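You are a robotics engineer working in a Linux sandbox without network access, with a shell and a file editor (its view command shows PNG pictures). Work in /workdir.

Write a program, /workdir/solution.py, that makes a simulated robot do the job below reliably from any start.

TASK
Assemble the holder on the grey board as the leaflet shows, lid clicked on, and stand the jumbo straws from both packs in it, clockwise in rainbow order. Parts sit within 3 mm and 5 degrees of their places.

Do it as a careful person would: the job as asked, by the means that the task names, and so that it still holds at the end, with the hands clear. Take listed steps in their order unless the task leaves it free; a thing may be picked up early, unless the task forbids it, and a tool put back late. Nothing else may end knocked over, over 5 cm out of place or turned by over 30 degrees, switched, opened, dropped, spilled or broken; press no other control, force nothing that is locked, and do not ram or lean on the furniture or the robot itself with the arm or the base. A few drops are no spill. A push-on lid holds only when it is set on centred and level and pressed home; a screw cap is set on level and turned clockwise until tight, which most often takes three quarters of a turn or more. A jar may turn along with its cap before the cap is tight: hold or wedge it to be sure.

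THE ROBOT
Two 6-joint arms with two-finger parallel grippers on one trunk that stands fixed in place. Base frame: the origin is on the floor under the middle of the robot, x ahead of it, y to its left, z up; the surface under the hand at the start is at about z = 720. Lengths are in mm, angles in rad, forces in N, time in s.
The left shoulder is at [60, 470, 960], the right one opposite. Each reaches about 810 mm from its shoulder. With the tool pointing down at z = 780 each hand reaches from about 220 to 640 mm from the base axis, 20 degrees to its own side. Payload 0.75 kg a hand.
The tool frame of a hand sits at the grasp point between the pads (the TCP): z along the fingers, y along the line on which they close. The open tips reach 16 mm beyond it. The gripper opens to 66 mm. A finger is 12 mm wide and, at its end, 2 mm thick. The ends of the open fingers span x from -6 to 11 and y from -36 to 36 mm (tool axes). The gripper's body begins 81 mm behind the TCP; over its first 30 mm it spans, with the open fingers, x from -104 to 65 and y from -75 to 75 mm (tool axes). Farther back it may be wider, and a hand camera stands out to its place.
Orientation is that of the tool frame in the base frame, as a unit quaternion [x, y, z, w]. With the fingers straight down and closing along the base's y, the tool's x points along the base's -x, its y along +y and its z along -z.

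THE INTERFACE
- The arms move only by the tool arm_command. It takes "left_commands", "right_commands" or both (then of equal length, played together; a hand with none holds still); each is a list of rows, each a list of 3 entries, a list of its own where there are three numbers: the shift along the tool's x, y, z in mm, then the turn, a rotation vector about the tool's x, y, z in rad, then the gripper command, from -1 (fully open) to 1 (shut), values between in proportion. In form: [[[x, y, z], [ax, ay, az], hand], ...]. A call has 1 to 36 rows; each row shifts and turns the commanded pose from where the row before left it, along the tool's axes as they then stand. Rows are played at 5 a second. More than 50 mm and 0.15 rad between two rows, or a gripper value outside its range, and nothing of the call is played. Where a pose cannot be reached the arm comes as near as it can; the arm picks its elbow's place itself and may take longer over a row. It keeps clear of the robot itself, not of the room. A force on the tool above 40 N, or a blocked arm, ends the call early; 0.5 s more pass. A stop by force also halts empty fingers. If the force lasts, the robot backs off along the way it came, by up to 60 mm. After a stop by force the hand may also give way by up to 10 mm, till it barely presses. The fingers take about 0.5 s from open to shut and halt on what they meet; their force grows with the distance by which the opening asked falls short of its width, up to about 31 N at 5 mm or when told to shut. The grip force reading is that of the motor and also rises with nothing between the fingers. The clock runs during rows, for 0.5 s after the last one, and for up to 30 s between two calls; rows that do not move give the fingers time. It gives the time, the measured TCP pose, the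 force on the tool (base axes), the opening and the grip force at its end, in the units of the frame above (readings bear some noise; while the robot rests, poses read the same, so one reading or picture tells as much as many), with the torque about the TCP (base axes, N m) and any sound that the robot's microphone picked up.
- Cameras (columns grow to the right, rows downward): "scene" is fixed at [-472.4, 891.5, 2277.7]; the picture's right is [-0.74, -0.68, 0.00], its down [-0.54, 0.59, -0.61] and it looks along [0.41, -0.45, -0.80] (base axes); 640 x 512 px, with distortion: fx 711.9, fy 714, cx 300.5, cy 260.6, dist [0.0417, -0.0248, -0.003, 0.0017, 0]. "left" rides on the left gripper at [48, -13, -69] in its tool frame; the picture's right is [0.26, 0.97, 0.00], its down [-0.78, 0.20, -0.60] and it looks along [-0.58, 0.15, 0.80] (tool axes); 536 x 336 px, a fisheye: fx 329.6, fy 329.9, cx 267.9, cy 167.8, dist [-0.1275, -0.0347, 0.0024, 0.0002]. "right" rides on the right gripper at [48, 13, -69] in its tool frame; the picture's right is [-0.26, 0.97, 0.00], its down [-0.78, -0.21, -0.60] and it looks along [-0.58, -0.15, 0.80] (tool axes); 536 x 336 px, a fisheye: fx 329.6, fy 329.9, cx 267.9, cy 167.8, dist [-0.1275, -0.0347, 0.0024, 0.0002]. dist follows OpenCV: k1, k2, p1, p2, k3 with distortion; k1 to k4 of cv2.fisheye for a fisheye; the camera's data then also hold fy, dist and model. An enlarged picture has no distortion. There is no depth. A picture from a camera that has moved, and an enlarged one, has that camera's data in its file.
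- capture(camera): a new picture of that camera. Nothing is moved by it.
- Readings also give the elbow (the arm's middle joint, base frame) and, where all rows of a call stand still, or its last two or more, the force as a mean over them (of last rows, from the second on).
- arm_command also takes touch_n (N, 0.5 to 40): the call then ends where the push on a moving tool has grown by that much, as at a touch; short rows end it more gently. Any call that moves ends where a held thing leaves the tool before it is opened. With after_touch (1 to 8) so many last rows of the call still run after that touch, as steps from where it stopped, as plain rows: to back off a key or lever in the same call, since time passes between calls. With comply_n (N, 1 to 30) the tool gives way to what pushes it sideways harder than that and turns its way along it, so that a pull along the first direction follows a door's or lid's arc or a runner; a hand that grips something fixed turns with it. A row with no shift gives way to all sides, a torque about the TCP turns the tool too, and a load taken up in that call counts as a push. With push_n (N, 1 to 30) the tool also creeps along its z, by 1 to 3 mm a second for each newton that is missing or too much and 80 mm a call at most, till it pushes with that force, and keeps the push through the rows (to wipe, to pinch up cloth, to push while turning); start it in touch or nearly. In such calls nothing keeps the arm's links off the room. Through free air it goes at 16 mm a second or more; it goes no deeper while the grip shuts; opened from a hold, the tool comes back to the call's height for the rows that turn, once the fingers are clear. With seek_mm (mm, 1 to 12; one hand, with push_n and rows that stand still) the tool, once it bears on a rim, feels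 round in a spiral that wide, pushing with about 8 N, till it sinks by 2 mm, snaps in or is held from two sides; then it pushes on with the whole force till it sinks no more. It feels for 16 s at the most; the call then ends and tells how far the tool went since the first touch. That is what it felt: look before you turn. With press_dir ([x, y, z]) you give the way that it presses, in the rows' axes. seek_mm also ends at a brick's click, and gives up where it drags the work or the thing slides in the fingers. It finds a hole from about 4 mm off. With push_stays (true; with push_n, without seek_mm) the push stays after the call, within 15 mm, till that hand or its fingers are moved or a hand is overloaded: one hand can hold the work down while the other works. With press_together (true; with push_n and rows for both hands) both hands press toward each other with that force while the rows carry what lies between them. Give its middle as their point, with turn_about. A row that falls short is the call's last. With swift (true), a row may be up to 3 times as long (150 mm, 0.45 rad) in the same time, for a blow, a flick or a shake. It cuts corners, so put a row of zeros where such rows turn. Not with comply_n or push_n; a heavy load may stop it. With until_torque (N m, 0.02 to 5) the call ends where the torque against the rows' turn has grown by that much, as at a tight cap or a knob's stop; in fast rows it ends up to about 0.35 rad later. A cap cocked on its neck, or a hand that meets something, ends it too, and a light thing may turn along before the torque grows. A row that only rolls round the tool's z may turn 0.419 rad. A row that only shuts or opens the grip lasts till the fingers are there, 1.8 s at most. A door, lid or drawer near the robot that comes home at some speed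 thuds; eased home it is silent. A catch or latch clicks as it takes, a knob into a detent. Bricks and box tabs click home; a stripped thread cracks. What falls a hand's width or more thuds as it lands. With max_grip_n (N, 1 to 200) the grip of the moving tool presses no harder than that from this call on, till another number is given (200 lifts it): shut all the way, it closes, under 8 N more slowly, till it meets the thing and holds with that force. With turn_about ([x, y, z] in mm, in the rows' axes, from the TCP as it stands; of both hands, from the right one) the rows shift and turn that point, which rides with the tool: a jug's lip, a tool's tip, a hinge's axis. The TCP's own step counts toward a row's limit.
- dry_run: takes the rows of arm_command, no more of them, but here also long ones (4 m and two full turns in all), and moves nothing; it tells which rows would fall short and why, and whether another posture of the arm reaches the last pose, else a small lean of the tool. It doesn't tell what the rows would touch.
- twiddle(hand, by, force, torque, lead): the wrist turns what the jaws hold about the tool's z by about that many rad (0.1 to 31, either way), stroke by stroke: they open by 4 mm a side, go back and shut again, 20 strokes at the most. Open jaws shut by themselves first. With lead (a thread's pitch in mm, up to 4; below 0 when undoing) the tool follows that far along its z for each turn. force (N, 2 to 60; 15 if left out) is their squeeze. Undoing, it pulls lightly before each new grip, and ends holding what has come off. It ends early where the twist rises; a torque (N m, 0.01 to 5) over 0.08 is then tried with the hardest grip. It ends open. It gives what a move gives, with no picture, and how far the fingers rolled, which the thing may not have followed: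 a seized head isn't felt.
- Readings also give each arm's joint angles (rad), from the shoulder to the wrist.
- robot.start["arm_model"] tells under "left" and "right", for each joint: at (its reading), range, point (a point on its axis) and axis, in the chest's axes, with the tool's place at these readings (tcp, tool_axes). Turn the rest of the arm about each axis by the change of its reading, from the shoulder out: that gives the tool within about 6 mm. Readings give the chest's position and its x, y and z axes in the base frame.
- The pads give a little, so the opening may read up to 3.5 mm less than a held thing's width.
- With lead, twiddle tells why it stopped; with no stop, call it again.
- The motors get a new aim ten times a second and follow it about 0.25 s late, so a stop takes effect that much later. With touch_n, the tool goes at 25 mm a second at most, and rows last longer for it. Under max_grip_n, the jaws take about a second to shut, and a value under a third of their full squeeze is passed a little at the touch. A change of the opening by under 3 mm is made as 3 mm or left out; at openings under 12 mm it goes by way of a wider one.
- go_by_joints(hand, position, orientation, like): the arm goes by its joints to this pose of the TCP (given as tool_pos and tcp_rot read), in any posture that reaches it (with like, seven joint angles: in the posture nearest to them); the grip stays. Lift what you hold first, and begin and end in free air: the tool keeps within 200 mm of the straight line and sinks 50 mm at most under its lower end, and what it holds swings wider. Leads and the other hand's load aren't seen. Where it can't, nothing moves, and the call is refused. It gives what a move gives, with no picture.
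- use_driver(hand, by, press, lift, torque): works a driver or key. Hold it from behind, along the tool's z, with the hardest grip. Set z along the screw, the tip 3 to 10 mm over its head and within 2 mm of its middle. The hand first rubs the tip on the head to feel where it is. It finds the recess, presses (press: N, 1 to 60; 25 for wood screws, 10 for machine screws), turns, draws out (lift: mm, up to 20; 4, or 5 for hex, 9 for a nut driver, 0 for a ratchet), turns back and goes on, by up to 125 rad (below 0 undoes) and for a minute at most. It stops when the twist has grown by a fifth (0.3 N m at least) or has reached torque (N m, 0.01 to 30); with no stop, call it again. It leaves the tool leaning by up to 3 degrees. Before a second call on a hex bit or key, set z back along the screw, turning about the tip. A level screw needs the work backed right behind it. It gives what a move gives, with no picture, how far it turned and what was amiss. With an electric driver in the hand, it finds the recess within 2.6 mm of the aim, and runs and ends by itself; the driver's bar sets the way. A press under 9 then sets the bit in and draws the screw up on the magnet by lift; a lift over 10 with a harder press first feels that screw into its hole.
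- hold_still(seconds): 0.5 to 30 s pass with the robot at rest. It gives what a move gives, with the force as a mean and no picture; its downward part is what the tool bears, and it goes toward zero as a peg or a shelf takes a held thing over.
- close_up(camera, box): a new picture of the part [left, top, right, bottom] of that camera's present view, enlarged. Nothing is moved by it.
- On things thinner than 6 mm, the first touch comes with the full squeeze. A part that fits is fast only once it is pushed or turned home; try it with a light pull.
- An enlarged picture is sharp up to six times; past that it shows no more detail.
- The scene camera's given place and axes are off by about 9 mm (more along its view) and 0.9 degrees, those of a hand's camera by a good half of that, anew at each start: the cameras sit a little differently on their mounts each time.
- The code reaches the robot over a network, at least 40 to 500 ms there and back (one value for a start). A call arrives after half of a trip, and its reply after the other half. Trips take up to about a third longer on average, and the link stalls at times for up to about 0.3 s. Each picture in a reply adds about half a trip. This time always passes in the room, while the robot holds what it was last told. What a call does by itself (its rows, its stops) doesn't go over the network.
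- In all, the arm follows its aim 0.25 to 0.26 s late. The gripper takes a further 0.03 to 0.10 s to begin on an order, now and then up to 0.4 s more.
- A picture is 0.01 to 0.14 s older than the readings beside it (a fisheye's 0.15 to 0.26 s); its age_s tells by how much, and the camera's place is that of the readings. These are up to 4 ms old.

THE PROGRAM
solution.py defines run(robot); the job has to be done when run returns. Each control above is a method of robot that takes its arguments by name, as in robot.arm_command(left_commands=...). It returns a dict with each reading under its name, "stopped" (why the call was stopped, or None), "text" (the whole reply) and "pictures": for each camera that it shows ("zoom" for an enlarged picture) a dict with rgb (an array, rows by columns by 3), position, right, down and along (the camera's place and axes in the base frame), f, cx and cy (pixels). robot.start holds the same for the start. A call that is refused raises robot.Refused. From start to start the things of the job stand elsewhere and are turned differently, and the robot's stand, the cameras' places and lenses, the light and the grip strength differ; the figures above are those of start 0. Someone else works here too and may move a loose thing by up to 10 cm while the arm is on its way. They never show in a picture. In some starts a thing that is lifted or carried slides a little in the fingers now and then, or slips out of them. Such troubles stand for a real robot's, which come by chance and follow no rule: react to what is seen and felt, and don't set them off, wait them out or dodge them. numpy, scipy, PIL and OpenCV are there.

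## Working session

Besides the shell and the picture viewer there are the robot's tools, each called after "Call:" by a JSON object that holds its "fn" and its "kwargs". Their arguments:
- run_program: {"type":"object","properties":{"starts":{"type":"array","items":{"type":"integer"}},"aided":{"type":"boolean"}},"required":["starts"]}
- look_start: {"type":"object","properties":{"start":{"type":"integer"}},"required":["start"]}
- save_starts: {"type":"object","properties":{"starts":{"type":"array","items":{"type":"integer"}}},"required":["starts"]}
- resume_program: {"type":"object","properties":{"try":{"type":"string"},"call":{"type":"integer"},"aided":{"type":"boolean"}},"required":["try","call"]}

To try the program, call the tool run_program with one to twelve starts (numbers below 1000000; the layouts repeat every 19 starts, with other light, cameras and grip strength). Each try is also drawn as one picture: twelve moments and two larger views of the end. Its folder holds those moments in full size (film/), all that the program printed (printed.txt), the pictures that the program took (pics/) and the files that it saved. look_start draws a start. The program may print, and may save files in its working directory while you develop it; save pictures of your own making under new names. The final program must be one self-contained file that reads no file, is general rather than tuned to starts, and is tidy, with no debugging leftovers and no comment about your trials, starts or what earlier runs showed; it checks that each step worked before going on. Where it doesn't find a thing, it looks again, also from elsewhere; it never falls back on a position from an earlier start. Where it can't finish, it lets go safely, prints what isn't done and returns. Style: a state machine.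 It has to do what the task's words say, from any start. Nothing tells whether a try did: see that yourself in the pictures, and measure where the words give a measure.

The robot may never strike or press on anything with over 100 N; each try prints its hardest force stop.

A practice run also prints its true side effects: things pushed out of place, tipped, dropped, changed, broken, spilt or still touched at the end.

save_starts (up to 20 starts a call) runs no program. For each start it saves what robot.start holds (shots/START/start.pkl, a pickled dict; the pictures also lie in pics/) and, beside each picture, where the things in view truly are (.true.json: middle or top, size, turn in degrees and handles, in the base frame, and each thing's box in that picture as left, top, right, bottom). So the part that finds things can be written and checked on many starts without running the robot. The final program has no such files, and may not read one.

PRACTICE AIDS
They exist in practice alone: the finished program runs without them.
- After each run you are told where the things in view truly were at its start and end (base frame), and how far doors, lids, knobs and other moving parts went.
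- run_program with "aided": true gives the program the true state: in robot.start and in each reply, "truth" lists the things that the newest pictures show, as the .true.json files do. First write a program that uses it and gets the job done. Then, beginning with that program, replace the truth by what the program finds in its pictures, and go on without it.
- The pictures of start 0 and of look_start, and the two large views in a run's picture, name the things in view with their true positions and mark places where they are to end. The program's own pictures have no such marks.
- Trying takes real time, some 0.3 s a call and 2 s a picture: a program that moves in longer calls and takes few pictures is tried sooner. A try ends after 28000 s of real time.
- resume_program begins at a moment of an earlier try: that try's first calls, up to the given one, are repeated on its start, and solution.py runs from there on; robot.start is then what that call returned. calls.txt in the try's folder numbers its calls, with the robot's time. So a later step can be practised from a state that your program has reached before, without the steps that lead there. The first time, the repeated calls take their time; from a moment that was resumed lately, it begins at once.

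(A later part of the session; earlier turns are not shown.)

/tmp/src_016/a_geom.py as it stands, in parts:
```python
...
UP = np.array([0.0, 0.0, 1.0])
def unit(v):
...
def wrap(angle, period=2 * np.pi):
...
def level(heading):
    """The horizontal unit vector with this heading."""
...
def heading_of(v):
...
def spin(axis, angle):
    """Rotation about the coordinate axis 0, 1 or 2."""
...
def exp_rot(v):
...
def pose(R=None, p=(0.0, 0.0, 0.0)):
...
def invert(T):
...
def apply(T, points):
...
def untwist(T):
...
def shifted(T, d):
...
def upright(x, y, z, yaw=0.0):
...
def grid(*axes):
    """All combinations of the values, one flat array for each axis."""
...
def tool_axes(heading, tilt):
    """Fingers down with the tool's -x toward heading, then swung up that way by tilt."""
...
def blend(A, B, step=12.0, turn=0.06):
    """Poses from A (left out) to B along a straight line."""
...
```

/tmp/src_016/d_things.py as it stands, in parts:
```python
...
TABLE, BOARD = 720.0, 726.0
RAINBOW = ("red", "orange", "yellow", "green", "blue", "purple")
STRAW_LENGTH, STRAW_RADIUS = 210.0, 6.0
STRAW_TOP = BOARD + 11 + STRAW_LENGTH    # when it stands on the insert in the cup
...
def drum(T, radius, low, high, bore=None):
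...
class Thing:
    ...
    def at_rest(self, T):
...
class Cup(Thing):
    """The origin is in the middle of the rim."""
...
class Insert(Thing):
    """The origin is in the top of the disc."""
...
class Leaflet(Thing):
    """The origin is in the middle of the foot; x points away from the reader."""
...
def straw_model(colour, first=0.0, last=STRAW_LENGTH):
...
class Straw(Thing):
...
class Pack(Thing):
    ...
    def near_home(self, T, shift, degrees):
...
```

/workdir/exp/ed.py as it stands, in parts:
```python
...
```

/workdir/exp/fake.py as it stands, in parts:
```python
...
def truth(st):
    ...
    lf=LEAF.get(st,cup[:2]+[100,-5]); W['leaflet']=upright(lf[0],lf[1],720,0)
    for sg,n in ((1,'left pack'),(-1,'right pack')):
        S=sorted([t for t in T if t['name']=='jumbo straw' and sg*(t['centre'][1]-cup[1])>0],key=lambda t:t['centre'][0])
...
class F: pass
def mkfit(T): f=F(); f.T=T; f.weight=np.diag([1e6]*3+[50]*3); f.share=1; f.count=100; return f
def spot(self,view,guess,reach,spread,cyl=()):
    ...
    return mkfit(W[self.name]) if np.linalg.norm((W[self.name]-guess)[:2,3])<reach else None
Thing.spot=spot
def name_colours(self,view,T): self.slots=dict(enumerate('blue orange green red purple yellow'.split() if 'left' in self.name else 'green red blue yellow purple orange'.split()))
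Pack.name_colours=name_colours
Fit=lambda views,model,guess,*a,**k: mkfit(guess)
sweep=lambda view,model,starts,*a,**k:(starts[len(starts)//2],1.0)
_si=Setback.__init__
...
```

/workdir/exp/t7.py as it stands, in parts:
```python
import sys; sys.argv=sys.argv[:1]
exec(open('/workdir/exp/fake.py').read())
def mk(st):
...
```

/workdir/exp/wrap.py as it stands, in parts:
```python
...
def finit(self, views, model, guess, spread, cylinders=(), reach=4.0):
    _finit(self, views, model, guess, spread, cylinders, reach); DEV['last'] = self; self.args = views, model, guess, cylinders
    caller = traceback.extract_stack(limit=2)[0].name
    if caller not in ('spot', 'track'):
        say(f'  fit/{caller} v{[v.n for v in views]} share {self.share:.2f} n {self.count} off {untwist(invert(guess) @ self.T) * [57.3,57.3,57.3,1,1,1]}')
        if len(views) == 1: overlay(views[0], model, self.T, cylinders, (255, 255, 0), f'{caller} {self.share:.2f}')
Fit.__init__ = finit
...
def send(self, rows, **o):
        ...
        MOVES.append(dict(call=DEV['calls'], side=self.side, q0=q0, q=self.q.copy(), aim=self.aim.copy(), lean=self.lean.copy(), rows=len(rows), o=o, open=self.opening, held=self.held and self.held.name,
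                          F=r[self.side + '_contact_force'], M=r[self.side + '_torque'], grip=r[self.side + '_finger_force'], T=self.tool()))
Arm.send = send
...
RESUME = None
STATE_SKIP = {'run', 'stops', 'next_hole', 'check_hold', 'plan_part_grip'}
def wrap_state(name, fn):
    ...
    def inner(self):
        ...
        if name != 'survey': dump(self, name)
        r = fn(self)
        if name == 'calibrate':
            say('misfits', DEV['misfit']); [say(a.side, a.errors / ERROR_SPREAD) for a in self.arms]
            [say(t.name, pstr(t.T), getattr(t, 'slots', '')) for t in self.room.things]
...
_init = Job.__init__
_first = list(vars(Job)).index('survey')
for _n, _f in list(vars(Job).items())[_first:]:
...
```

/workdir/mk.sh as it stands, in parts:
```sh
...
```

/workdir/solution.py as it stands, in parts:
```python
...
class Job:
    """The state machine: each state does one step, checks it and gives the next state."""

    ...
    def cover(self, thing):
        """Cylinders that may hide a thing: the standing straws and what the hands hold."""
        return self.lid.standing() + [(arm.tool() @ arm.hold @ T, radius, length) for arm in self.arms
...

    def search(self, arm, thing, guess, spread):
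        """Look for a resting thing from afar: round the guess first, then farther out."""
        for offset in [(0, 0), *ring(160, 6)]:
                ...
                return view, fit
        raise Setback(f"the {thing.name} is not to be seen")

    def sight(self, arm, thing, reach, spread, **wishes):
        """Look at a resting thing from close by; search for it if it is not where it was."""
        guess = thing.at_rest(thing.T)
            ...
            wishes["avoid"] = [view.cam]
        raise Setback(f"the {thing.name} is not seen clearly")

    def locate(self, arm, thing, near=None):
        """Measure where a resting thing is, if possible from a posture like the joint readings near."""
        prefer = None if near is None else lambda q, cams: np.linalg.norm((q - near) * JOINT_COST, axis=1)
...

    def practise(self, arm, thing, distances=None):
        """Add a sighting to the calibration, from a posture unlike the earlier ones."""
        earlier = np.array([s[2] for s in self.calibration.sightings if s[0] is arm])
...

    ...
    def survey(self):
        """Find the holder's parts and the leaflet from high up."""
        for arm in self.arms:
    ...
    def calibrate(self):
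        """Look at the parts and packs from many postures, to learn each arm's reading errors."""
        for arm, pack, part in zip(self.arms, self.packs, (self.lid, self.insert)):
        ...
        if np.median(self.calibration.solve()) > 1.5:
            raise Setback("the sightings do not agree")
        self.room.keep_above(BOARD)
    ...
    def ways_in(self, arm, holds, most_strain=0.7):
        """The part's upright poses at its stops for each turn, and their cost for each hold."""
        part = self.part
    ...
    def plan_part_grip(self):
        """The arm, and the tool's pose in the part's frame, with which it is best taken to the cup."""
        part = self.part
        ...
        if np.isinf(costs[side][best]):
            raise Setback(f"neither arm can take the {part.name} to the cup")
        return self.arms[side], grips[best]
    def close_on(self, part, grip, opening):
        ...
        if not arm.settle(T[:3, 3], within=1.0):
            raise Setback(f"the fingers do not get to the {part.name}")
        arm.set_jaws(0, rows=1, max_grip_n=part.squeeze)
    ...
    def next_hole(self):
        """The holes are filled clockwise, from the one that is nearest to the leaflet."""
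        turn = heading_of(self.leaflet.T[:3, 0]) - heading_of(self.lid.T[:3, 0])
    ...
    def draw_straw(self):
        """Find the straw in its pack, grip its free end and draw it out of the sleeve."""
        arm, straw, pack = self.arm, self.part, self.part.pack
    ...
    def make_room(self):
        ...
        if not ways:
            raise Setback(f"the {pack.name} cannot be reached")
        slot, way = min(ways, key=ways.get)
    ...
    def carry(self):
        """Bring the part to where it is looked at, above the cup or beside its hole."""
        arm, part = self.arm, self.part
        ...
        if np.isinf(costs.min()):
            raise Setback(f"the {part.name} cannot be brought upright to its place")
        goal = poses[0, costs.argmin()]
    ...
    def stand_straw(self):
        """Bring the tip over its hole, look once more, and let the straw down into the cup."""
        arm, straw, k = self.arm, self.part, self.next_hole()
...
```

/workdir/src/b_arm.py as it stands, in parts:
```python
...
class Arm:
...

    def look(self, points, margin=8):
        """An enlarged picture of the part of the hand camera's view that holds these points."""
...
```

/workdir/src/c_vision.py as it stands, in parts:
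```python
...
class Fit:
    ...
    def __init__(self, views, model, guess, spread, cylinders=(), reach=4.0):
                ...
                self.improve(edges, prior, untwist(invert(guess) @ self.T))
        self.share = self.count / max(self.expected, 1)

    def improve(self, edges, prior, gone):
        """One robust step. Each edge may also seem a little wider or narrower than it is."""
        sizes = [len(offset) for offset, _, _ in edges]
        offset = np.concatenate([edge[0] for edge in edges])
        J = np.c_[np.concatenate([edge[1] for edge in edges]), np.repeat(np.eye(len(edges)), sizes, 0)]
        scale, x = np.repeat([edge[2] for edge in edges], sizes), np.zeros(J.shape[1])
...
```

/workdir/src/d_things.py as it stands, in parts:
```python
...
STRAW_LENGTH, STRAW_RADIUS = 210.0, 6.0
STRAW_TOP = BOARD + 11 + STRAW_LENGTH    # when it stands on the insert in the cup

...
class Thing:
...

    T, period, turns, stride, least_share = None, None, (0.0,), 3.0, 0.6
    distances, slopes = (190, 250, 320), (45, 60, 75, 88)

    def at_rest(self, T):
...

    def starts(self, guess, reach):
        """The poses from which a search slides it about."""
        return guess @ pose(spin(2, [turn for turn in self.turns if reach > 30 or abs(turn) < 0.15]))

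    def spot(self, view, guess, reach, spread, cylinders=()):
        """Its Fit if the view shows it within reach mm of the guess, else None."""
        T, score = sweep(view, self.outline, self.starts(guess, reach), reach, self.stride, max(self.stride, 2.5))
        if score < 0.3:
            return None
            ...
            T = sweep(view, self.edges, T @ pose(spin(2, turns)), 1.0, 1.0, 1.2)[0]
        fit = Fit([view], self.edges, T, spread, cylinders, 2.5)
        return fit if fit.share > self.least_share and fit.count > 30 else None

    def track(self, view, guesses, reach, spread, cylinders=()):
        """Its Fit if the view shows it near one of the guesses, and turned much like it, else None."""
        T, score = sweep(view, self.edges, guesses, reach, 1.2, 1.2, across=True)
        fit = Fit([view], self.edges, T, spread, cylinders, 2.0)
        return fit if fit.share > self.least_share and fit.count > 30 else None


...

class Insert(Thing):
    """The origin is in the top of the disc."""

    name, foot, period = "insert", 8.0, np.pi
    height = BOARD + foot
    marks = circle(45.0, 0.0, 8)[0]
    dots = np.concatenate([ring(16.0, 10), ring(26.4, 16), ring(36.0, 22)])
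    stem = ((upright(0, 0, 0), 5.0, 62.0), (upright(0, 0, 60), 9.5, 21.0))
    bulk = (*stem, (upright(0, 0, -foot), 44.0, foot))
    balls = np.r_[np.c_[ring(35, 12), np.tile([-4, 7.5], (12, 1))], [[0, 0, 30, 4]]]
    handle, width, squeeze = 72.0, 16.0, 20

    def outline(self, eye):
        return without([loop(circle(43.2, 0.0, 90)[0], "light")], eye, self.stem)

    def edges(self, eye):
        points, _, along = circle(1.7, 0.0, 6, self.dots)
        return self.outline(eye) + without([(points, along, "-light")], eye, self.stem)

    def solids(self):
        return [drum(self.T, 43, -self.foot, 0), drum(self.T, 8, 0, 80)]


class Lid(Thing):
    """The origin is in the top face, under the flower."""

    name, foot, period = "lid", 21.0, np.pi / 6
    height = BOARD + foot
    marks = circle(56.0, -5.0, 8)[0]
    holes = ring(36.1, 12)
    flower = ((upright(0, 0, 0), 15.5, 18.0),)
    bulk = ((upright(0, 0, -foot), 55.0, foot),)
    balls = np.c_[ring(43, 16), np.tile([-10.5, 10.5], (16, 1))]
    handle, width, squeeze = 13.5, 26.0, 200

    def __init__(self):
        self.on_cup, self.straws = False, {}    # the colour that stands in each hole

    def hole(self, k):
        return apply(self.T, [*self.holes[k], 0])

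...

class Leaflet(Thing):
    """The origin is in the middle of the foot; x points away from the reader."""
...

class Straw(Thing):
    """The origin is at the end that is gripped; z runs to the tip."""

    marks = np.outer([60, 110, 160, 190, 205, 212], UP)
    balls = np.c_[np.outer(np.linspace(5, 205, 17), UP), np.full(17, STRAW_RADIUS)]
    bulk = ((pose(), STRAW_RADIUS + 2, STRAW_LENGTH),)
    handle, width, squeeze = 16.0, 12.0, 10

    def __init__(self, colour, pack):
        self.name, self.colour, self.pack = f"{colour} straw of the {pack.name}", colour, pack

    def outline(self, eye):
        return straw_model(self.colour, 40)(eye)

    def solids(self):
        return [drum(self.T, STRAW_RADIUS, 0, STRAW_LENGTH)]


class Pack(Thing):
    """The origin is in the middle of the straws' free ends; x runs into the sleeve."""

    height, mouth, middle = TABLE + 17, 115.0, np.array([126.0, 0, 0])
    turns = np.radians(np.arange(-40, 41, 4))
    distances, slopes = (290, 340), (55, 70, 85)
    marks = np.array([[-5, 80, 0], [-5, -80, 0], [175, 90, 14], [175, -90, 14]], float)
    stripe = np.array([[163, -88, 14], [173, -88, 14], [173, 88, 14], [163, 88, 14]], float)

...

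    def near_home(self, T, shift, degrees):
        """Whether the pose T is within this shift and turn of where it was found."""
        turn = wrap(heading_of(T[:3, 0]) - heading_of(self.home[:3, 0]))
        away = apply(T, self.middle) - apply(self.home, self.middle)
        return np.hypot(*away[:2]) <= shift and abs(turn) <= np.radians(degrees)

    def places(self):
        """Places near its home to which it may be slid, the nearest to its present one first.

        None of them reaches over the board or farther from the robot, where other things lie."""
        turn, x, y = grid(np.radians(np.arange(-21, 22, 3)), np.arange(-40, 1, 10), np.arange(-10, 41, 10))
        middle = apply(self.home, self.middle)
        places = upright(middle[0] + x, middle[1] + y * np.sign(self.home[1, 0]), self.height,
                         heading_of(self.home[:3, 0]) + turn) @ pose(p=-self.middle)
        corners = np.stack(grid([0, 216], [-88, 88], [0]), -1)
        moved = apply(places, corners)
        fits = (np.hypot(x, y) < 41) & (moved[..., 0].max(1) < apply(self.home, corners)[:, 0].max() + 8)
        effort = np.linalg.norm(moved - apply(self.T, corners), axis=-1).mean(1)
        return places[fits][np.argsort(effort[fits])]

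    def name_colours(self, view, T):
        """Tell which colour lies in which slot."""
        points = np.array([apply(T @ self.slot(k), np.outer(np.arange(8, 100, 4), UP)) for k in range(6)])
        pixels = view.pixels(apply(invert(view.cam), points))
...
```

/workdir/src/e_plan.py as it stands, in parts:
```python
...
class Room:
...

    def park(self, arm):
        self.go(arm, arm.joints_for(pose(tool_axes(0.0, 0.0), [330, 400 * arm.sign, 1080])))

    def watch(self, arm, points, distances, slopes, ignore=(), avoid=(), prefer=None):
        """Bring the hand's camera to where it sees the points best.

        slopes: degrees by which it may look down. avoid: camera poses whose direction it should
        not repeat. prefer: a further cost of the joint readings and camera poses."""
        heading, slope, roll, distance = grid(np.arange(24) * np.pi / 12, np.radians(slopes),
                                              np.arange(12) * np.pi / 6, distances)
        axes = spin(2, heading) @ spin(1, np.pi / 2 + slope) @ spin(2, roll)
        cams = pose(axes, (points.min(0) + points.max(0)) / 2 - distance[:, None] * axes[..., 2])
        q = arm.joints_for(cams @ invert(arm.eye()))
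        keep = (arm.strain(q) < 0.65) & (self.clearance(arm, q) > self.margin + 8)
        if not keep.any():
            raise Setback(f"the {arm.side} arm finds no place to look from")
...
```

```bash
cd /workdir; python - <<'E'
exec(open('/workdir/exp/ed.py').read())
sub(C,'''        self.share = self.count / max(self.expected, 1)
''','''        self.share = self.count / max(self.expected, 1)

    def doubt(self, point):
        """How far off a point of the thing may be, going by the pictures alone."""
        slope = np.c_[np.cross(np.eye(3), point).T, np.eye(3)]
        return np.sqrt(np.linalg.eigvalsh(slope @ np.linalg.solve(self.weight + 1e-3 * np.eye(6), slope.T))[-1])
''')
sub(D,'STRAW_TOP = BOARD + 11 + STRAW_LENGTH','STRAW_TOP = BOARD + 13 + STRAW_LENGTH')
sub(D,'''    T, period, turns, stride, least_share = None, None, (0.0,), 3.0, 0.6
''','''    T, period, turns, stride, least_share = None, None, (0.0,), 3.0, 0.6
    tip = np.zeros(3)    # the point that has to be guided to its place
''')
sub(D,'''    def starts(self, guess, reach):
        """The poses from which a search slides it about."""
        return guess @ pose(spin(2, [turn for turn in self.turns if reach > 30 or abs(turn) < 0.15]))

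''','''    def accept(self, fit):
        return fit if fit.share > self.least_share and fit.count > 30 else None

''')
sub(D,'''        T, score = sweep(view, self.outline, self.starts(guess, reach), reach, self.stride, max(self.stride, 2.5))
''','''        starts = guess @ pose(spin(2, [turn for turn in self.turns if reach > 30 or abs(turn) < 0.15]))
        T, score = sweep(view, self.outline, starts, reach, self.stride, max(self.stride, 2.5))
''')
sub(D,'''        fit = Fit([view], self.edges, T, spread, cylinders, 2.5)
        return fit if fit.share > self.least_share and fit.count > 30 else None
''','''        return self.accept(Fit([view], self.edges, T, spread, cylinders, 2.5))
''')
sub(D,'''        T, score = sweep(view, self.edges, guesses, reach, 1.2, 1.2, across=True)
        fit = Fit([view], self.edges, T, spread, cylinders, 2.0)
        return fit if fit.share > self.least_share and fit.count > 30 else None
''','''        T = sweep(view, self.edges, guesses, reach, 1.2, 1.2, across=True)[0]
        return self.accept(Fit([view], self.edges, T, spread, cylinders, 2.0))
''')
between(D,'class Insert(Thing):','class Leaflet','''class Insert(Thing):
    """The origin is in the top of the disc."""

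    name, foot, period, least_share = "insert", 8.0, np.pi, 0.68
    height, in_cup = BOARD + foot, False
    marks = circle(45.0, 0.0, 8)[0]
    dots = np.concatenate([ring(16.0, 10), ring(26.4, 16), ring(36.0, 22)])
    stem = ((upright(0, 0, 0), 5.0, 62.0), (upright(0, 0, 60), 9.5, 21.0))
    bulk = (*stem, (upright(0, 0, -foot), 44.0, foot))
    balls = np.r_[np.c_[ring(35, 12), np.tile([-4, 7.5], (12, 1))], [[0, 0, 30, 4]]]
    handle, width, squeeze = 72.0, 16.0, 20

    def visible(self, edge, eye):
        """The part of an edge that neither the stem nor the cup's wall hides."""
        points, along, channel = edge
        at_rim = points + (eye - points) * (Cup.depth - self.foot) / eye[2]
        keep = (np.hypot(at_rim[:, 0], at_rim[:, 1]) < 44) | (not self.in_cup)
        return without([(points[keep], along[keep], channel)], eye, self.stem)

    def outline(self, eye):
        return self.visible(loop(circle(43.2, 0.0, 90)[0], "light"), eye)

    def edges(self, eye):
        points, _, along = circle(1.7, 0.0, 6, self.dots)
        return self.outline(eye) + self.visible((points, along, "-light"), eye)

    def solids(self):
        return [drum(self.T, 43, -self.foot, 0), drum(self.T, 8, 0, 80)]


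class Lid(Thing):
    """The origin is in the top face, under the flower."""

    name, foot, period, least_share = "lid", 21.0, np.pi / 6, 0.55
    height, seated, on_cup = BOARD + foot, Cup.height + 15, False
    marks = circle(56.0, -5.0, 8)[0]
    holes = ring(36.1, 12)
    flower = ((upright(0, 0, 0), 15.5, 18.0),)
    bulk = ((upright(0, 0, -foot), 55.0, foot),)
    balls = np.c_[ring(43, 16), np.tile([-10.5, 10.5], (16, 1))]
    handle, width, squeeze = 13.5, 26.0, 200

    def __init__(self):
        self.straws = {}    # the colour that stands in each hole

    def hole(self, k):
        return apply(self.T, [*self.holes[k], 0])

    def posts(self, but=None):
        """The standing straws in its own frame, as cylinders wide enough to allow for their lean."""
        return [(upright(*self.holes[k], 0), 7.5, STRAW_TOP - self.seated) for k in self.straws if k != but]

    def standing(self, but=None):
        return [(self.T @ T, radius, length) for T, radius, length in self.posts(but)]

    def outline(self, eye):
        sides = [rim(eye, 53.5, -2.1, True, 90, "holder"), rim(eye, 53.5, -self.foot, False, 90, "holder")]
        middle = [loop(circle(13.0, 16.0, 36)[0], "light"), loop(circle(5.8, 17.6, 36)[0], "yellow")]
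        return without(without(sides, eye, self.flower) + middle, eye, self.posts()) + self.straw_feet(eye)

    def straw_feet(self, eye):
        return [edge for k, colour in self.straws.items() for edge in without(
            placed(straw_model(colour, 3, 30), upright(*self.holes[k], 0), eye), eye, self.posts(k))]

    def edges(self, eye):
        bores, out, along = circle(6.71, -1.2, 18, self.holes)
        sight = unit(eye - bores)
        clear = (sight * out).sum(1) < 0.8 * sight[:, 2]
        petals = np.stack([ring(12.05, 12), ring(14.27, 12, np.pi / 12)], 1).reshape(24, 2)
        corners = np.c_[petals, np.full(24, 16.2)]
        sides = np.roll(corners, -1, 0) - corners
        away = (np.cross(sides, UP) * (eye - corners)).sum(1) < 0
        flat = [(bores[clear], along[clear], "-holder"), rim(eye, 53.3, -2.13, True, 90, "holder")]
        own = without(flat, eye, self.flower) + [((corners + sides / 2)[away], unit(sides)[away], "-holder")]
        return without(own, eye, self.posts()) + self.straw_feet(eye)

    def solids(self):
        return [drum(self.T, 54, BOARD - self.height, 0), drum(self.T, 15, 0, 19)] + [
            drum(T, radius, 0, length) for T, radius, length in self.standing()]


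''')
between(D,'class Straw(Thing):','class Pack','''class Straw(Thing):
    """The origin is at the end that is gripped; z runs to the tip."""

    tip = STRAW_LENGTH * UP
    marks = np.outer([60, 110, 160, 190, 200, 205, 209, 212], UP)
    balls = np.c_[np.outer(np.linspace(5, 205, 17), UP), np.full(17, STRAW_RADIUS)]
    bulk = ((pose(), STRAW_RADIUS + 2, STRAW_LENGTH),)
    handle, width, squeeze = 16.0, 12.0, 10

    def __init__(self, colour, pack):
        self.name, self.colour, self.pack = f"{colour} straw of the {pack.name}", colour, pack
        self.hole = None    # the lid's hole into which it was let down

    @property
    def slot(self):
        """Its slot in the pack; None once it is out."""
        return next((k for k, colour in self.pack.slots.items() if colour == self.colour), None)

    def outline(self, eye):
        return straw_model(self.colour, 40)(eye)

    def solids(self):
        return [drum(self.T, STRAW_RADIUS, 0, STRAW_LENGTH)]


''')
between(D,'    def near_home','    def name_colours','''    def near_home(self, T, shift, degrees):
        """Whether the pose T is within this shift and turn of where it was found."""
        turn = wrap(heading_of(T[:3, 0]) - heading_of(self.home[:3, 0]))
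        away = apply(T, self.middle) - apply(self.home, self.middle)
        return np.hypot(*away[:2]) <= shift and abs(turn) <= np.radians(degrees)

    def places(self, least_x):
        """Places to which it may be slid and how far its corners would go, the nearest first.

        None of them reaches over the board or farther from the robot, where other things lie,
        and none has its middle nearer to the table's edge than least_x or than at first."""
        turn, x, y = grid(np.radians(np.arange(-32, 33, 4)), np.arange(-70, 1, 10), np.arange(-10, 41, 10))
        middle = apply(self.home, self.middle)
        places = upright(middle[0] + x, middle[1] + y * np.sign(self.home[1, 0]), self.height,
                         heading_of(self.home[:3, 0]) + turn) @ pose(p=-self.middle)
        corners = np.stack(grid([0, 216], [-88, 88], [0]), -1)
        moved = apply(places, corners)
        fits = (middle[0] + x >= min(least_x, middle[0])) & (
            moved[..., 0].max(1) < apply(self.home, corners)[:, 0].max() + 8)
        efforts = np.linalg.norm(moved - apply(self.T, corners), axis=-1).mean(1)[fits]
        return zip(places[fits][np.argsort(efforts)], np.sort(efforts))

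''')
E
cat > src/f_job.py <<'E'


# ----------------------------------------------------------------- the job

# How far a pose may be from its guess: turns about and shifts along the thing's own axes.
UNCALIBRATED = (0.05, 0.05, 0.2, 40, 40, 25)
RESTING = (0.004, 0.004, 0.1, 20, 20, 1.5)
LOOSE = (0.08, 0.08, 0.08, 8, 8, 8)

PINCH = np.array([0.0, 0.0, 7.0])    # where the pads hold a thing, in the tool frame
SWINGS = pose(spin(1, np.radians(np.arange(-15, 15.1, 1.0))), PINCH) @ pose(p=-PINCH)    # of a thing so held
STRAW_OPENING = 22.0
MOST_SETBACKS = 8    # for each part


def pinching(R, point):
    return pose(R, point - R @ PINCH)


# Ways to grip a lying straw, in its frame: tilted toward its tip and rolled round it.
TILTS, ROLLS = grid(np.radians([20, 10, 30, 0]), np.radians([0, 14, -14]))
STRAW_GRIPS = pinching(Pack.slot(0)[:3, :3].T @ spin(0, ROLLS) @ tool_axes(0.0, TILTS), Straw.handle * UP)
STRAW_GRIP_COST = np.abs(TILTS - np.radians(21)) * 2.5 + np.abs(ROLLS) * 2.5


class Job:
    """The state machine: each state does one step, checks it and gives the next state."""

    def __init__(self, robot):
        self.robot = robot
        self.left, self.right = self.arms = [Arm(robot, "left"), Arm(robot, "right")]
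        self.left.other, self.right.other = self.right, self.left
        self.cup, self.insert, self.lid, self.leaflet = Cup(), Insert(), Lid(), Leaflet()
        self.packs = [Pack("left pack"), Pack("right pack")]
        self.room = Room(self.arms, [self.cup, self.insert, self.lid, self.leaflet, *self.packs])
        self.calibration = Calibration(self.arms)
        self.to_do = [self.insert, self.lid] + [Straw(c, pack) for c in RAINBOW for pack in self.packs]
        self.part = self.arm = None
        self.setbacks = self.slides = 0

    def run(self, state=None):
        state = state or self.survey
        while state:
            try:
                state = state()
            except (Setback, self.robot.Refused) as setback:
                print(f"Setback: {setback}")
                self.setbacks += 1
                state = self.recover if self.setbacks <= MOST_SETBACKS else None
        print("Not done: " + ", ".join(part.name for part in self.to_do) if self.to_do else "Done.")

    # ---- looking

    def cover(self, thing):
        """Cylinders that may hide a thing: the standing straws and what the hands hold."""
        return self.lid.standing() * (thing is not self.lid) + [
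            (arm.tool() @ arm.hold @ T, radius, length) for arm in self.arms
            if arm.held not in (None, thing) for T, radius, length in arm.held.bulk]

    def search(self, arm, thing, guess, spread):
        """Look for a resting thing from afar: round the guess first, then farther out."""
        for offset in [(0, 0), *ring(160, 6)]:
            around = shifted(guess, [*offset, 0])
            marks = apply(around, thing.marks)
            area = np.concatenate([marks + [*step, 0] for step in ring(90, 4)])
            try:
                self.room.watch(arm, area, (420, 480, 540), thing.slopes, [thing])
            except Setback:
                continue
            view = arm.look(area, 60)
            fit = thing.spot(view, around, 170, spread, self.cover(thing))
            if fit:
                return view, fit
        raise Setback(f"the {thing.name} is not to be seen")

    def sight(self, arm, thing, reach, spread, **wishes):
        """Look at a resting thing from close by; search for it if it is not where it was."""
        guess = thing.at_rest(thing.T)
        for _ in range(3):
            marks = apply(guess, thing.marks)
            self.room.watch(arm, marks, thing.distances, thing.slopes, [thing], **wishes)
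            view, cover = arm.look(marks, 1.5 * reach), self.cover(thing)
            fit = thing.spot(view, guess, reach, spread, cover) or thing.track(view, [guess], reach, spread, cover)
            if fit:
                return view, fit
            thing.T = guess = thing.at_rest(self.search(arm, thing, guess, spread)[1].T)
            wishes["avoid"] = [view.cam]
        raise Setback(f"the {thing.name} is not seen clearly")

    def locate(self, arm, thing, near=None):
        """Measure where a resting thing is, if possible from a posture like the joint readings near."""
        prefer = None if near is None else lambda q, cams: np.linalg.norm((q - near) * JOINT_COST, axis=1)
        view, fit = self.sight(arm, thing, 15, RESTING, prefer=prefer)
        thing.T = thing.at_rest(fit.T)
        return view

    def practise(self, arm, thing, distances=None):
        """Add a sighting to the calibration, from a posture unlike the earlier ones."""
        earlier = np.array([s[2] for s in self.calibration.sightings if s[0] is arm])
        scale = np.array([1.0, 1.5, 1.5, 1.0, 1.0, 0.6])
        seen = copy.copy(thing)
        seen.distances = distances or thing.distances
        view, fit = self.sight(arm, seen, 25, UNCALIBRATED, prefer=lambda q, cams: -2 * np.minimum(
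            cdist(q * scale, earlier * scale).min(1), 1.3))
        self.calibration.add(thing, view, fit)

    def view_of(self, target, points, renew=False):
        """A picture by the free hand, whose pose is set right by the target in it; None if that is not seen."""
        view = self.arm.other.look(points, 20)
        fit = target.track(view, [target.T], 8, RESTING, self.cover(target))
        if fit and renew:
            target.T = target.at_rest(fit.T)
        if fit:
            view.cam = target.T @ invert(fit.T) @ view.cam
            return view

    def straw_in_pack(self, view, straw):
        """The pose of a straw in its slot, where it has some play and may be partly drawn."""
        model, guess = straw_model(straw.colour, 0, 100), straw.pack.T @ Pack.slot(straw.slot)
        ends = lambda eye: model(eye)[:1] * 4 + model(eye)[1:]
        starts = [shifted(guess, way * guess[:3, 2]) for way in range(4, -90, -4)]
        start = sweep(view, ends, starts, 4.5, 1.5, 2.0)[0]
        fit = Fit([view], model, start, (0.03, 0.002, 0.001, 0.3, 4, 4), reach=3.0)
        if fit.share < 0.6 or fit.count < 20:
            raise Setback(f"the {straw.name} is not seen in its slot")
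        return fit.T

    # ---- planning

    def next_hole(self):
        """The holes are filled clockwise, from the one that is nearest to the leaflet."""
        turn = heading_of(self.leaflet.T[:3, 0]) - heading_of(self.lid.T[:3, 0])
        first = next(iter(self.lid.straws), round(turn / self.lid.period))
        return (first - len(self.lid.straws)) % 12

    def stops(self, arm):
        """Where the part's tip is looked at, where it is about to go in, and where it is let go."""
        part = self.part
        if isinstance(part, Straw):
            hole = self.lid.hole(self.next_hole())
            return hole + [32 * unit(hole - self.lid.T[:3, 3]) + 35 * UP, 7 * UP, -70 * UP]
        rim = self.cup.T[:3, 3] + part.foot * UP
        depth = self.cup.depth if part is self.insert else Cup.height + Lid.foot - Lid.seated
        return rim + [35 * UP + 45 * level(heading_of(arm.shoulder - rim)), 8 * UP, -depth * UP]

    def ways_in(self, arm, holds, most_strain=0.7):
        """The part's upright poses at its stops for each turn, and their cost for each hold."""
        part = self.part
        if isinstance(part, Straw):
            turns, axes = np.zeros(36), spin(2, np.arange(36) * np.pi / 18) @ spin(0, np.pi)
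        else:
            turns = np.arange(-3, 4) * np.pi / 6
            axes = spin(2, part.yaw + turns)
        poses = pose(axes, self.stops(arm)[:, None] - axes @ part.tip)
        q = arm.joints_for(poses[:, None] @ invert(holds)[:, None])
        clearance = self.room.clearance(arm, q, [arm.other, part], loaded=False, opening=part.width + 10).min(0)
        strain = arm.strain(q).max(0)
        cost = (0.5 * np.abs(q[..., 4] - 1.0).max(0) + np.maximum(25 - clearance, 0) / 50
                + 0.5 * np.abs(turns) + strain ** 2)
        return poses, np.where((strain < most_strain) & (clearance > 2 - 10 * (most_strain - 0.7)), cost, np.inf)

    def plan_part_grip(self):
        """The arm, and the tool's pose in the part's frame, with which it is best taken to the cup."""
        part = self.part
        heading, tilt = grid(np.arange(12) * np.pi / 6, np.radians(np.arange(0, 46, 5)))
        grips, costs = pinching(tool_axes(heading, tilt), part.handle * UP), []
        for arm in self.arms:
            q = arm.joints_for(np.array([part.T, shifted(part.T, 50 * UP)])[:, None] @ grips)
            clearance = self.room.clearance(arm, q, [part, "table", arm.other], opening=part.width + 24).min(0)
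            strain = arm.strain(q).max(0)
            cost = 2 * tilt + 0.1 * np.abs(q[0, :, 5]) + np.maximum(25 - clearance, 0) / 50 + strain ** 2
            cost = np.where((strain < 0.7) & (clearance > 3), cost, np.inf)
            if np.isfinite(cost).any():
                cost[np.isfinite(cost)] += self.ways_in(arm, invert(grips[np.isfinite(cost)]))[1].min(1)
            costs.append(cost - 0.1 * (arm is self.arm))
        side, best = np.unravel_index(np.argmin(costs), np.shape(costs))
        if np.isinf(costs[side][best]):
            raise Setback(f"neither arm can take the {part.name} to the cup")
        return self.arms[side], grips[best]

    def draw_ways(self, T, way):
        """The clearance of each grip for drawing a straw by so many mm, if it lay at the pose T."""
        arm, out = self.arm, shifted(T, -way * T[:3, 2])
        stations = np.array([shifted(T, 50 * UP), T, (T + out) / 2, out, shifted(out, 50 * UP)])
        q = arm.joints_for(stations[:, None] @ STRAW_GRIPS)
        ignore = [self.part.pack, "table", arm.other]
        clearance = self.room.clearance(arm, q, ignore, opening=STRAW_OPENING).min(0)
        clearance = np.minimum(clearance, self.room.gap(stations[:, :3, 3], ignore).min() - STRAW_RADIUS)
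        return np.where(arm.strain(q).max(0) < 0.7, clearance, -np.inf)

    def roomy_place(self, usable):
        """Where to slide the pack so that the straw, and if possible the others, can be drawn clear."""
        pack, best, least = self.part.pack, None, np.inf

        def shortfall(T, slot):
            clearance = self.draw_ways(T @ Pack.slot(slot), Pack.pull)[usable].max()
            return np.inf if clearance < 9 else 5 * max(16 - clearance, 0)

        for T, effort in pack.places(self.front + 65):
            cost = effort + (0 if pack.near_home(T, 38, 22) else 400 if len(pack.slots) == 1 else 40)
            if cost < least:
                cost += shortfall(T, self.part.slot)
            if cost < least:
                cost += sum(min(shortfall(T, k), 40) for k in pack.slots if k != self.part.slot)
            if cost < least:
                best, least = T, cost
        if best is None:
            raise Setback(f"there is no room to draw the {self.part.name}")
        return best

    def lowest(self, point):
        """The lowest place of the held part's tip, from this point up, at which the hand can let go."""
        arm, places = self.arm, point + np.outer(np.arange(0, 60, 2), UP)
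        axes = (arm.tool() @ arm.hold)[:3, :3]
        q = arm.joints_for(pose(axes, places - axes @ self.part.tip) @ invert(arm.hold))
        free = self.room.clearance(arm, q, [arm.other], loaded=False, opening=self.part.width + 10) > 3.5
        return places[np.argmax(free) if free.any() else -1]

    # ---- handling

    def close_on(self, part, grip, opening):
        """See from just above that a part is still there, come down on it and shut the fingers."""
        arm, T = self.arm, part.T @ grip
        self.room.go(arm, arm.joints_for(shifted(T, 35 * UP - 25 * T[:3, 2])))
        if isinstance(part, Straw):
            seen = self.straw_in_pack(arm.look(apply(part.T, np.outer([-15, 100], UP)), 25), part)
        else:
            fit = part.track(arm.look(apply(part.T, part.marks)), [part.T], 6, RESTING, self.cover(part))
            seen = fit and fit.T
        if seen is None or np.linalg.norm((seen - part.T)[:3, 3]) > 10:
            raise Setback(f"the {part.name} is no longer where it was")
        part.T = pose(part.T[:3, :3], seen[:3, 3])
        T = part.T @ grip
        arm.set_jaws(opening, rows=1)
        for back in (22, 6):
            arm.line(shifted(T, -back * T[:3, 2]))
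            arm.settle(apply(T, [0, 0, -back]), within=1.5, tries=2)
        arm.line(T, 3.0)
        if not arm.settle(T[:3, 3], within=1.0, tries=3) and not arm.settle(T[:3, 3], within=2.0, tries=1):
            raise Setback(f"the fingers do not get to the {part.name}")
        arm.set_jaws(0, rows=1, max_grip_n=part.squeeze)
        if not arm.grips(part):
            raise Setback(f"the fingers have missed the {part.name}")
        arm.held, arm.hold = part, invert(arm.tool()) @ part.T

    def check_hold(self):
        if not self.arm.grips(self.arm.held):
            raise Setback(f"the {self.arm.held.name} has slipped from the fingers")

    def steer(self, goal, pace, within, tries=4):
        """Bring the held part's tip to a goal, keeping the part upright; True if it got there."""
        arm, tip = self.arm, self.part.tip
        T = arm.tool() @ arm.hold
        axes = exp_rot(np.cross(T[:3, 2], UP) * np.sign(T[2, 2])) @ T[:3, :3]
        arm.line(pose(axes, goal - axes @ tip) @ invert(arm.hold), pace)
        arrived = arm.settle(goal, apply(arm.hold, tip), within, tries)
        self.check_hold()
        return arrived

    def let_go(self, opening, away):
        """Open the fingers a little, take them away by this shift, and open them fully."""
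        arm = self.arm
        arm.held = None
        arm.set_jaws(opening)
        arm.line(shifted(arm.tool(), away))
        arm.set_jaws(FULL_OPENING, rows=1)

    # ---- states: getting to know the table and the arms

    def survey(self):
        """Find the holder's parts and the leaflet from high up."""
        for arm in self.arms:
            arm.take_up_aim()
            T = arm.tool()
            arm.line(shifted(T, 60 * UP + 60 * level(heading_of(arm.shoulder - T[:3, 3]))), 20)
        self.room.park(self.right)
        x, y = 400.0, 270.0
        for arm, thing in ((self.left, self.lid), (self.left, self.cup), (self.right, self.insert)):
            if arm is self.right:
                self.room.park(self.left)
            view, fit = self.search(arm, thing, upright(x, y - 135, thing.height, -np.pi / 2), UNCALIBRATED)
            self.calibration.add(thing, view, fit)
            x, y = thing.T[:2, 3]
        for arm, things in ((self.right, (self.cup, self.insert)), (self.left, (self.lid, self.cup))):
            for thing in things * 2:
                self.practise(arm, thing, (340, 400, 460))
            if arm is self.right:
                self.room.park(arm)
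        guess = upright(*self.cup.T[:2, 3] + [110, 0], TABLE)
        self.leaflet.T = self.leaflet.at_rest(self.search(self.left, self.leaflet, guess, UNCALIBRATED)[1].T)
        self.front = self.cup.T[0, 3] - 100    # the table reaches at least this far toward the robot
        self.room.keep_above(TABLE + 45)
        self.room.margin = 35.0
        return self.calibrate

    def calibrate(self):
        """Look at the parts and packs from many postures, to learn each arm's reading errors."""
        for arm, pack, part in zip(self.arms, self.packs, (self.lid, self.insert)):
            self.room.park(arm.other)
            for thing in (part, part, part, self.cup, part, part):
                self.practise(arm, thing)
            guess = upright(*self.cup.T[:2, 3] + [20, 260 * arm.sign], pack.height, arm.sign * np.pi / 2)
            self.calibration.add(pack, *self.search(arm, pack, guess, UNCALIBRATED))
            for _ in range(2):
                self.practise(arm, pack)
            pack.name_colours(self.locate(arm, pack), pack.T)
            pack.home = pack.T
        self.locate(self.right, self.leaflet)
        if np.median(self.calibration.solve()) > 1.5:
            raise Setback("the sightings do not agree")
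        self.room.keep_above(BOARD)
        self.room.margin = 20.0
        for part in (self.insert, self.lid):
            part.yaw = heading_of(part.T[:3, 0])
        return self.choose

    # ---- states: fetching a part

    def choose(self):
        """Go on with the next part, from wherever that is now."""
        if not self.to_do:
            return self.finish
        part = self.part = self.to_do[0]
        if self.arm and self.arm.held:
            return self.carry
        if part is self.insert:
            return self.check_insert if part.in_cup else self.pick_part
        if part is self.lid:
            return self.check_lid if part.on_cup else self.pick_part
        if part.slot is not None:
            self.arm = self.arms[self.packs.index(part.pack)]
            return self.draw_straw
        if part.hole is not None:
            return self.check_straw
        raise Setback(f"the {part.name} is lost")

    def tick_off(self):
        self.to_do.remove(self.part)
        self.setbacks = self.slides = 0
        return self.choose

    def pick_part(self):
        part = self.part
        self.arm, grip = self.plan_part_grip()
        self.room.park(self.arm.other)
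        self.locate(self.arm, self.cup)
        self.locate(self.arm, part, self.arm.joints_for(part.T @ grip))
        self.arm, grip = self.plan_part_grip()
        self.room.park(self.arm.other)
        self.close_on(part, grip, part.width + 24)
        self.arm.line(shifted(self.arm.tool(), 50 * UP))
        return self.carry

    def draw_straw(self):
        """Find the straw in its pack, grip its free end and draw it out of the sleeve."""
        arm, straw, pack = self.arm, self.part, self.part.pack
        self.room.park(arm.other)
        near = arm.joints_for(pack.T @ Pack.slot(straw.slot) @ STRAW_GRIPS[0])
        straw.T = self.straw_in_pack(self.locate(arm, pack, near if np.isfinite(near).all() else None), straw)
        way = Pack.pull + apply(invert(pack.T), straw.T[:3, 3])[0]
        usable = np.isfinite(self.ways_in(arm, invert(STRAW_GRIPS))[1]).any(1)
        clearance = np.where(usable, self.draw_ways(straw.T, way), -np.inf)
        astray = len(pack.slots) == 1 and not pack.near_home(pack.T, 45, 26) and self.slides < 2
        if clearance.max() < (6 if self.slides else 9) or astray:
            self.goal = self.roomy_place(usable)
            return self.slide_pack
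        cost = STRAW_GRIP_COST + np.maximum(20 - clearance, 0) / 10 + 9 * (clearance < 6)
        self.close_on(straw, STRAW_GRIPS[cost.argmin()], STRAW_OPENING)
        start = shifted(arm.tool(), 3 * UP)
        for drawn in np.linspace(0, way, 5):
            goal = shifted(start, -drawn * straw.T[:3, 2])
            arm.line(goal, 6.0)
            arm.settle(goal[:3, 3], within=2.0, tries=2)
        self.check_hold()
        del pack.slots[straw.slot]
        arm.line(shifted(goal, 50 * UP))
        return self.carry

    def slide_pack(self):
        """Slide the pack to its goal by the straw that is best to get at."""
        arm, pack, ways = self.arm, self.part.pack, {}
        self.slides += 1
        if self.slides > 4:
            raise Setback(f"the {pack.name} does not slide to where there is room")
        for k in pack.slots:
            q = arm.joints_for(np.array([pack.T, self.goal])[:, None] @ Pack.slot(k) @ STRAW_GRIPS)
            clearance = self.room.clearance(arm, q, [pack, "table", arm.other], opening=STRAW_OPENING).min(0)
            for way in np.flatnonzero((arm.strain(q).max(0) < 0.7) & (clearance > 8)):
                ways[k, way] = STRAW_GRIP_COST[way] + max(25 - clearance[way], 0) / 10 + 0.05 * abs(k - 2.5)
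        if not ways:
            raise Setback(f"the {pack.name} cannot be reached")
        slot, way = min(ways, key=ways.get)
        handle = Straw(pack.slots[slot], pack)
        handle.T = pack.T @ Pack.slot(slot)
        self.close_on(handle, STRAW_GRIPS[way], STRAW_OPENING)
        middle = pose(p=pack.middle)
        path = blend(pack.T @ middle, self.goal @ middle, 3, 0.02) @ invert(pack.T @ middle) @ arm.tool()
        for leg in np.array_split(path, min(3, len(path))):
            arm.follow(arm.joints_for(leg))
            arm.settle(leg[-1][:3, 3], within=2.0, tries=2)
        pack.T = self.goal
        self.let_go(STRAW_OPENING, 50 * unit(UP - 0.7 * arm.tool()[:3, 2]))
        return self.draw_straw

    # ---- states: putting it in place

    def carry(self):
        """Bring the part to where it is looked at, above the cup or beside its hole."""
        arm, part = self.arm, self.part
        self.check_hold()
        poses, costs = self.ways_in(arm, arm.hold[None], 1.0)
        if np.isinf(costs.min()):
            raise Setback(f"the {part.name} cannot be brought upright to its place")
        self.room.go(arm, arm.joints_for(poses[0, costs.argmin()] @ invert(arm.hold)))
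        self.check_hold()
        return self.align

    def align(self):
        """Let the free hand look from two sides or more at how the part lies in the fingers."""
        arm, part = self.arm, self.part
        target = self.lid if isinstance(part, Straw) else self.cup
        points = np.r_[apply(arm.tool() @ arm.hold, part.marks), apply(target.T, target.marks),
                       self.stops(arm)[1] + np.outer([0, 10, 25], UP)]
        views, fits, tried = [], [], []
        for _ in range(5):
            self.room.watch(arm.other, points, (280, 340), (25, 33, 42), avoid=tried)
            tried.append(arm.other.tool() @ arm.other.eye())
            view, before = self.view_of(target, points, not views), target.T
            self.check_hold()
            if not view and len(tried) > len(views) + 1:
                self.locate(arm.other, target)
                if np.linalg.norm((target.T - before)[:3, 3]) > 4:
                    raise Setback(f"the {target.name} is no longer where it was")
            fit = view and part.track(view, arm.tool() @ SWINGS @ arm.hold, 14, LOOSE, self.cover(part))
            if not fit:
                continue
            # Each view is kept in the tool frame, since the holding arm creeps between the pictures.
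            view.cam, fit.T = invert(arm.tool()) @ view.cam, invert(arm.tool()) @ fit.T
            view.cover = [(invert(arm.tool()) @ T, radius, length) for T, radius, length in self.cover(part)]
            views, fits = views + [view], fits + [fit]
            fit = len(fits) > 1 and part.accept(fuse(views, fits, part.edges, arm.hold, LOOSE, view.cover))
            if fit and fit.doubt(part.tip) < 0.6:
                arm.hold = fit.T
                return self.straighten
        raise Setback(f"the {part.name} is not seen clearly in the fingers")

    def straighten(self):
        """Set the part upright; after a large turn it is looked at again."""
        arm, part = self.arm, self.part
        T = arm.tool() @ arm.hold
        lean = np.arccos(min(abs(T[2, 2]), 1))
        self.steer(apply(T, part.tip), 5.0, 2.0, 0)
        if lean > np.radians(8):
            return self.carry
        return self.set_insert if part is self.insert else self.set_lid if part is self.lid else self.stand_straw

    def set_insert(self):
        """Lower the insert into the cup and let it go just above the bottom."""
        arm, insert = self.arm, self.insert
        _, over_rim, seat = self.stops(arm)
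        self.steer(over_rim, 8.0, (0.8, 0.8, 3.0))
        for share in (0.2, 0.55, 0.85):
            self.steer(over_rim + share * (self.lowest(seat) - over_rim), 6.0, (1.2, 1.2, 5.0), 2)
        self.steer(self.lowest(seat + 2.5 * UP), 3.0, (0.9, 0.9, 2.0), 3)
        insert.in_cup, insert.height = True, seat[2]
        insert.T = insert.at_rest(arm.tool() @ arm.hold)
        self.let_go(insert.width + 10, 60 * UP)
        return self.check_insert

    def check_insert(self):
        """Look into the cup: the insert has to stand level in the middle of its bottom."""
        arm, insert, tried = self.arm, self.insert, []
        marks = np.r_[apply(insert.T, insert.marks * 0.8), apply(self.cup.T, self.cup.marks)]
        for arm in (arm, arm.other, arm):
            self.room.park(arm.other)
            self.room.watch(arm, marks, (260, 320), (72, 80, 88), [insert], avoid=tried)
            view = arm.look(marks)
            tried.append(view.cam)
            cup = self.cup.track(view, [self.cup.T], 8, RESTING)
            fit = cup and insert.track(view, [insert.T], 8, (0.03, 0.03, 0.1, 8, 8, 3))
            if fit:
                self.cup.T, insert.T = self.cup.at_rest(cup.T), insert.at_rest(fit.T)
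                off = apply(invert(cup.T), fit.T[:3, 3]) - (insert.height - Cup.height) * UP
                say("  insert off", off, np.degrees(np.arccos(fit.T[2, 2])))
                return self.tick_off()
        raise Setback("the insert is not seen in the cup")

    def set_lid(self):
        """Set the lid on the cup and press it down, harder and harder, until it clicks."""
        arm, lid = self.arm, self.lid
        _, over_rim, seat = self.stops(arm)
        self.steer(over_rim, 8.0, (0.8, 0.8, 3.0))
        self.steer(over_rim - 4 * UP, 2.0, (0.6, 0.6, 2.0))
        self.steer(seat, 2.0, 4.0, 0)
        lid.on_cup, lid.height, lid.clicked = True, lid.seated, False
        lid.T, arm.held, force = lid.at_rest(arm.tool() @ arm.hold), None, 0
        while force < 34 and not lid.clicked:
            arm.press(3)
            force, lid.clicked = force + 3, bool(arm.reply.get("heard"))
            say("  press", force, (arm.tool() @ arm.hold)[:3, 3] - self.cup.T[:3, 3], np.array(arm.reply[arm.side + "_contact_force"]), arm.reply.get("heard"))
        arm.press(-force)
        self.let_go(lid.width + 16, 50 * unit(UP - 0.7 * arm.tool()[:3, 2]))
        return self.check_lid

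    def check_lid(self):
        """The lid has to have clicked and to sit level at its full depth."""
        arm, lid, views, fits = self.arm, self.lid, [], []
        for _ in range(2):
            view, fit = self.sight(arm, lid, 15, LOOSE, avoid=[view.cam for view in views])
            views, fits = views + [view], fits + [fit]
        T = fuse(views, fits, lid.edges, lid.T, LOOSE).T
        say("  lid", T[:3, 3] - self.cup.T[:3, 3], np.degrees(np.arccos(T[2, 2])), lid.clicked)
        lid.T = lid.at_rest(T)
        self.cup.T = self.insert.T = None
        return self.tick_off()

    def stand_straw(self):
        """Bring the tip over its hole, look once more, and let the straw down into the cup."""
        arm, straw, k = self.arm, self.part, self.next_hole()
        hole = self.lid.hole(k)
        self.steer(hole + 8 * UP, 5.0, (1.0, 1.0, 2.5), 3)
        points = np.r_[apply(arm.tool() @ arm.hold, straw.marks[1:]), apply(self.lid.T, self.lid.marks)]
        view = self.view_of(self.lid, points)
        guess = arm.tool() @ arm.hold
        fit = view and straw.track(view, [guess], 2.4, (0.004, 0.01, 0.001, 1, 1, 1), self.cover(straw))
        if not fit or np.linalg.norm(apply(fit.T, straw.tip) - apply(guess, straw.tip)) > 2.0:
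            raise Setback(f"the {straw.name} or the holder has shifted")
        arm.hold = invert(arm.tool()) @ fit.T
        arm.settle(hole + 6 * UP, apply(arm.hold, straw.tip), (0.7, 0.7, 3.5), 5)
        if not self.steer(hole - 12 * UP, 2.0, (3.0, 3.0, 5.0), 0):
            raise Setback(f"the {straw.name} does not go into its hole")
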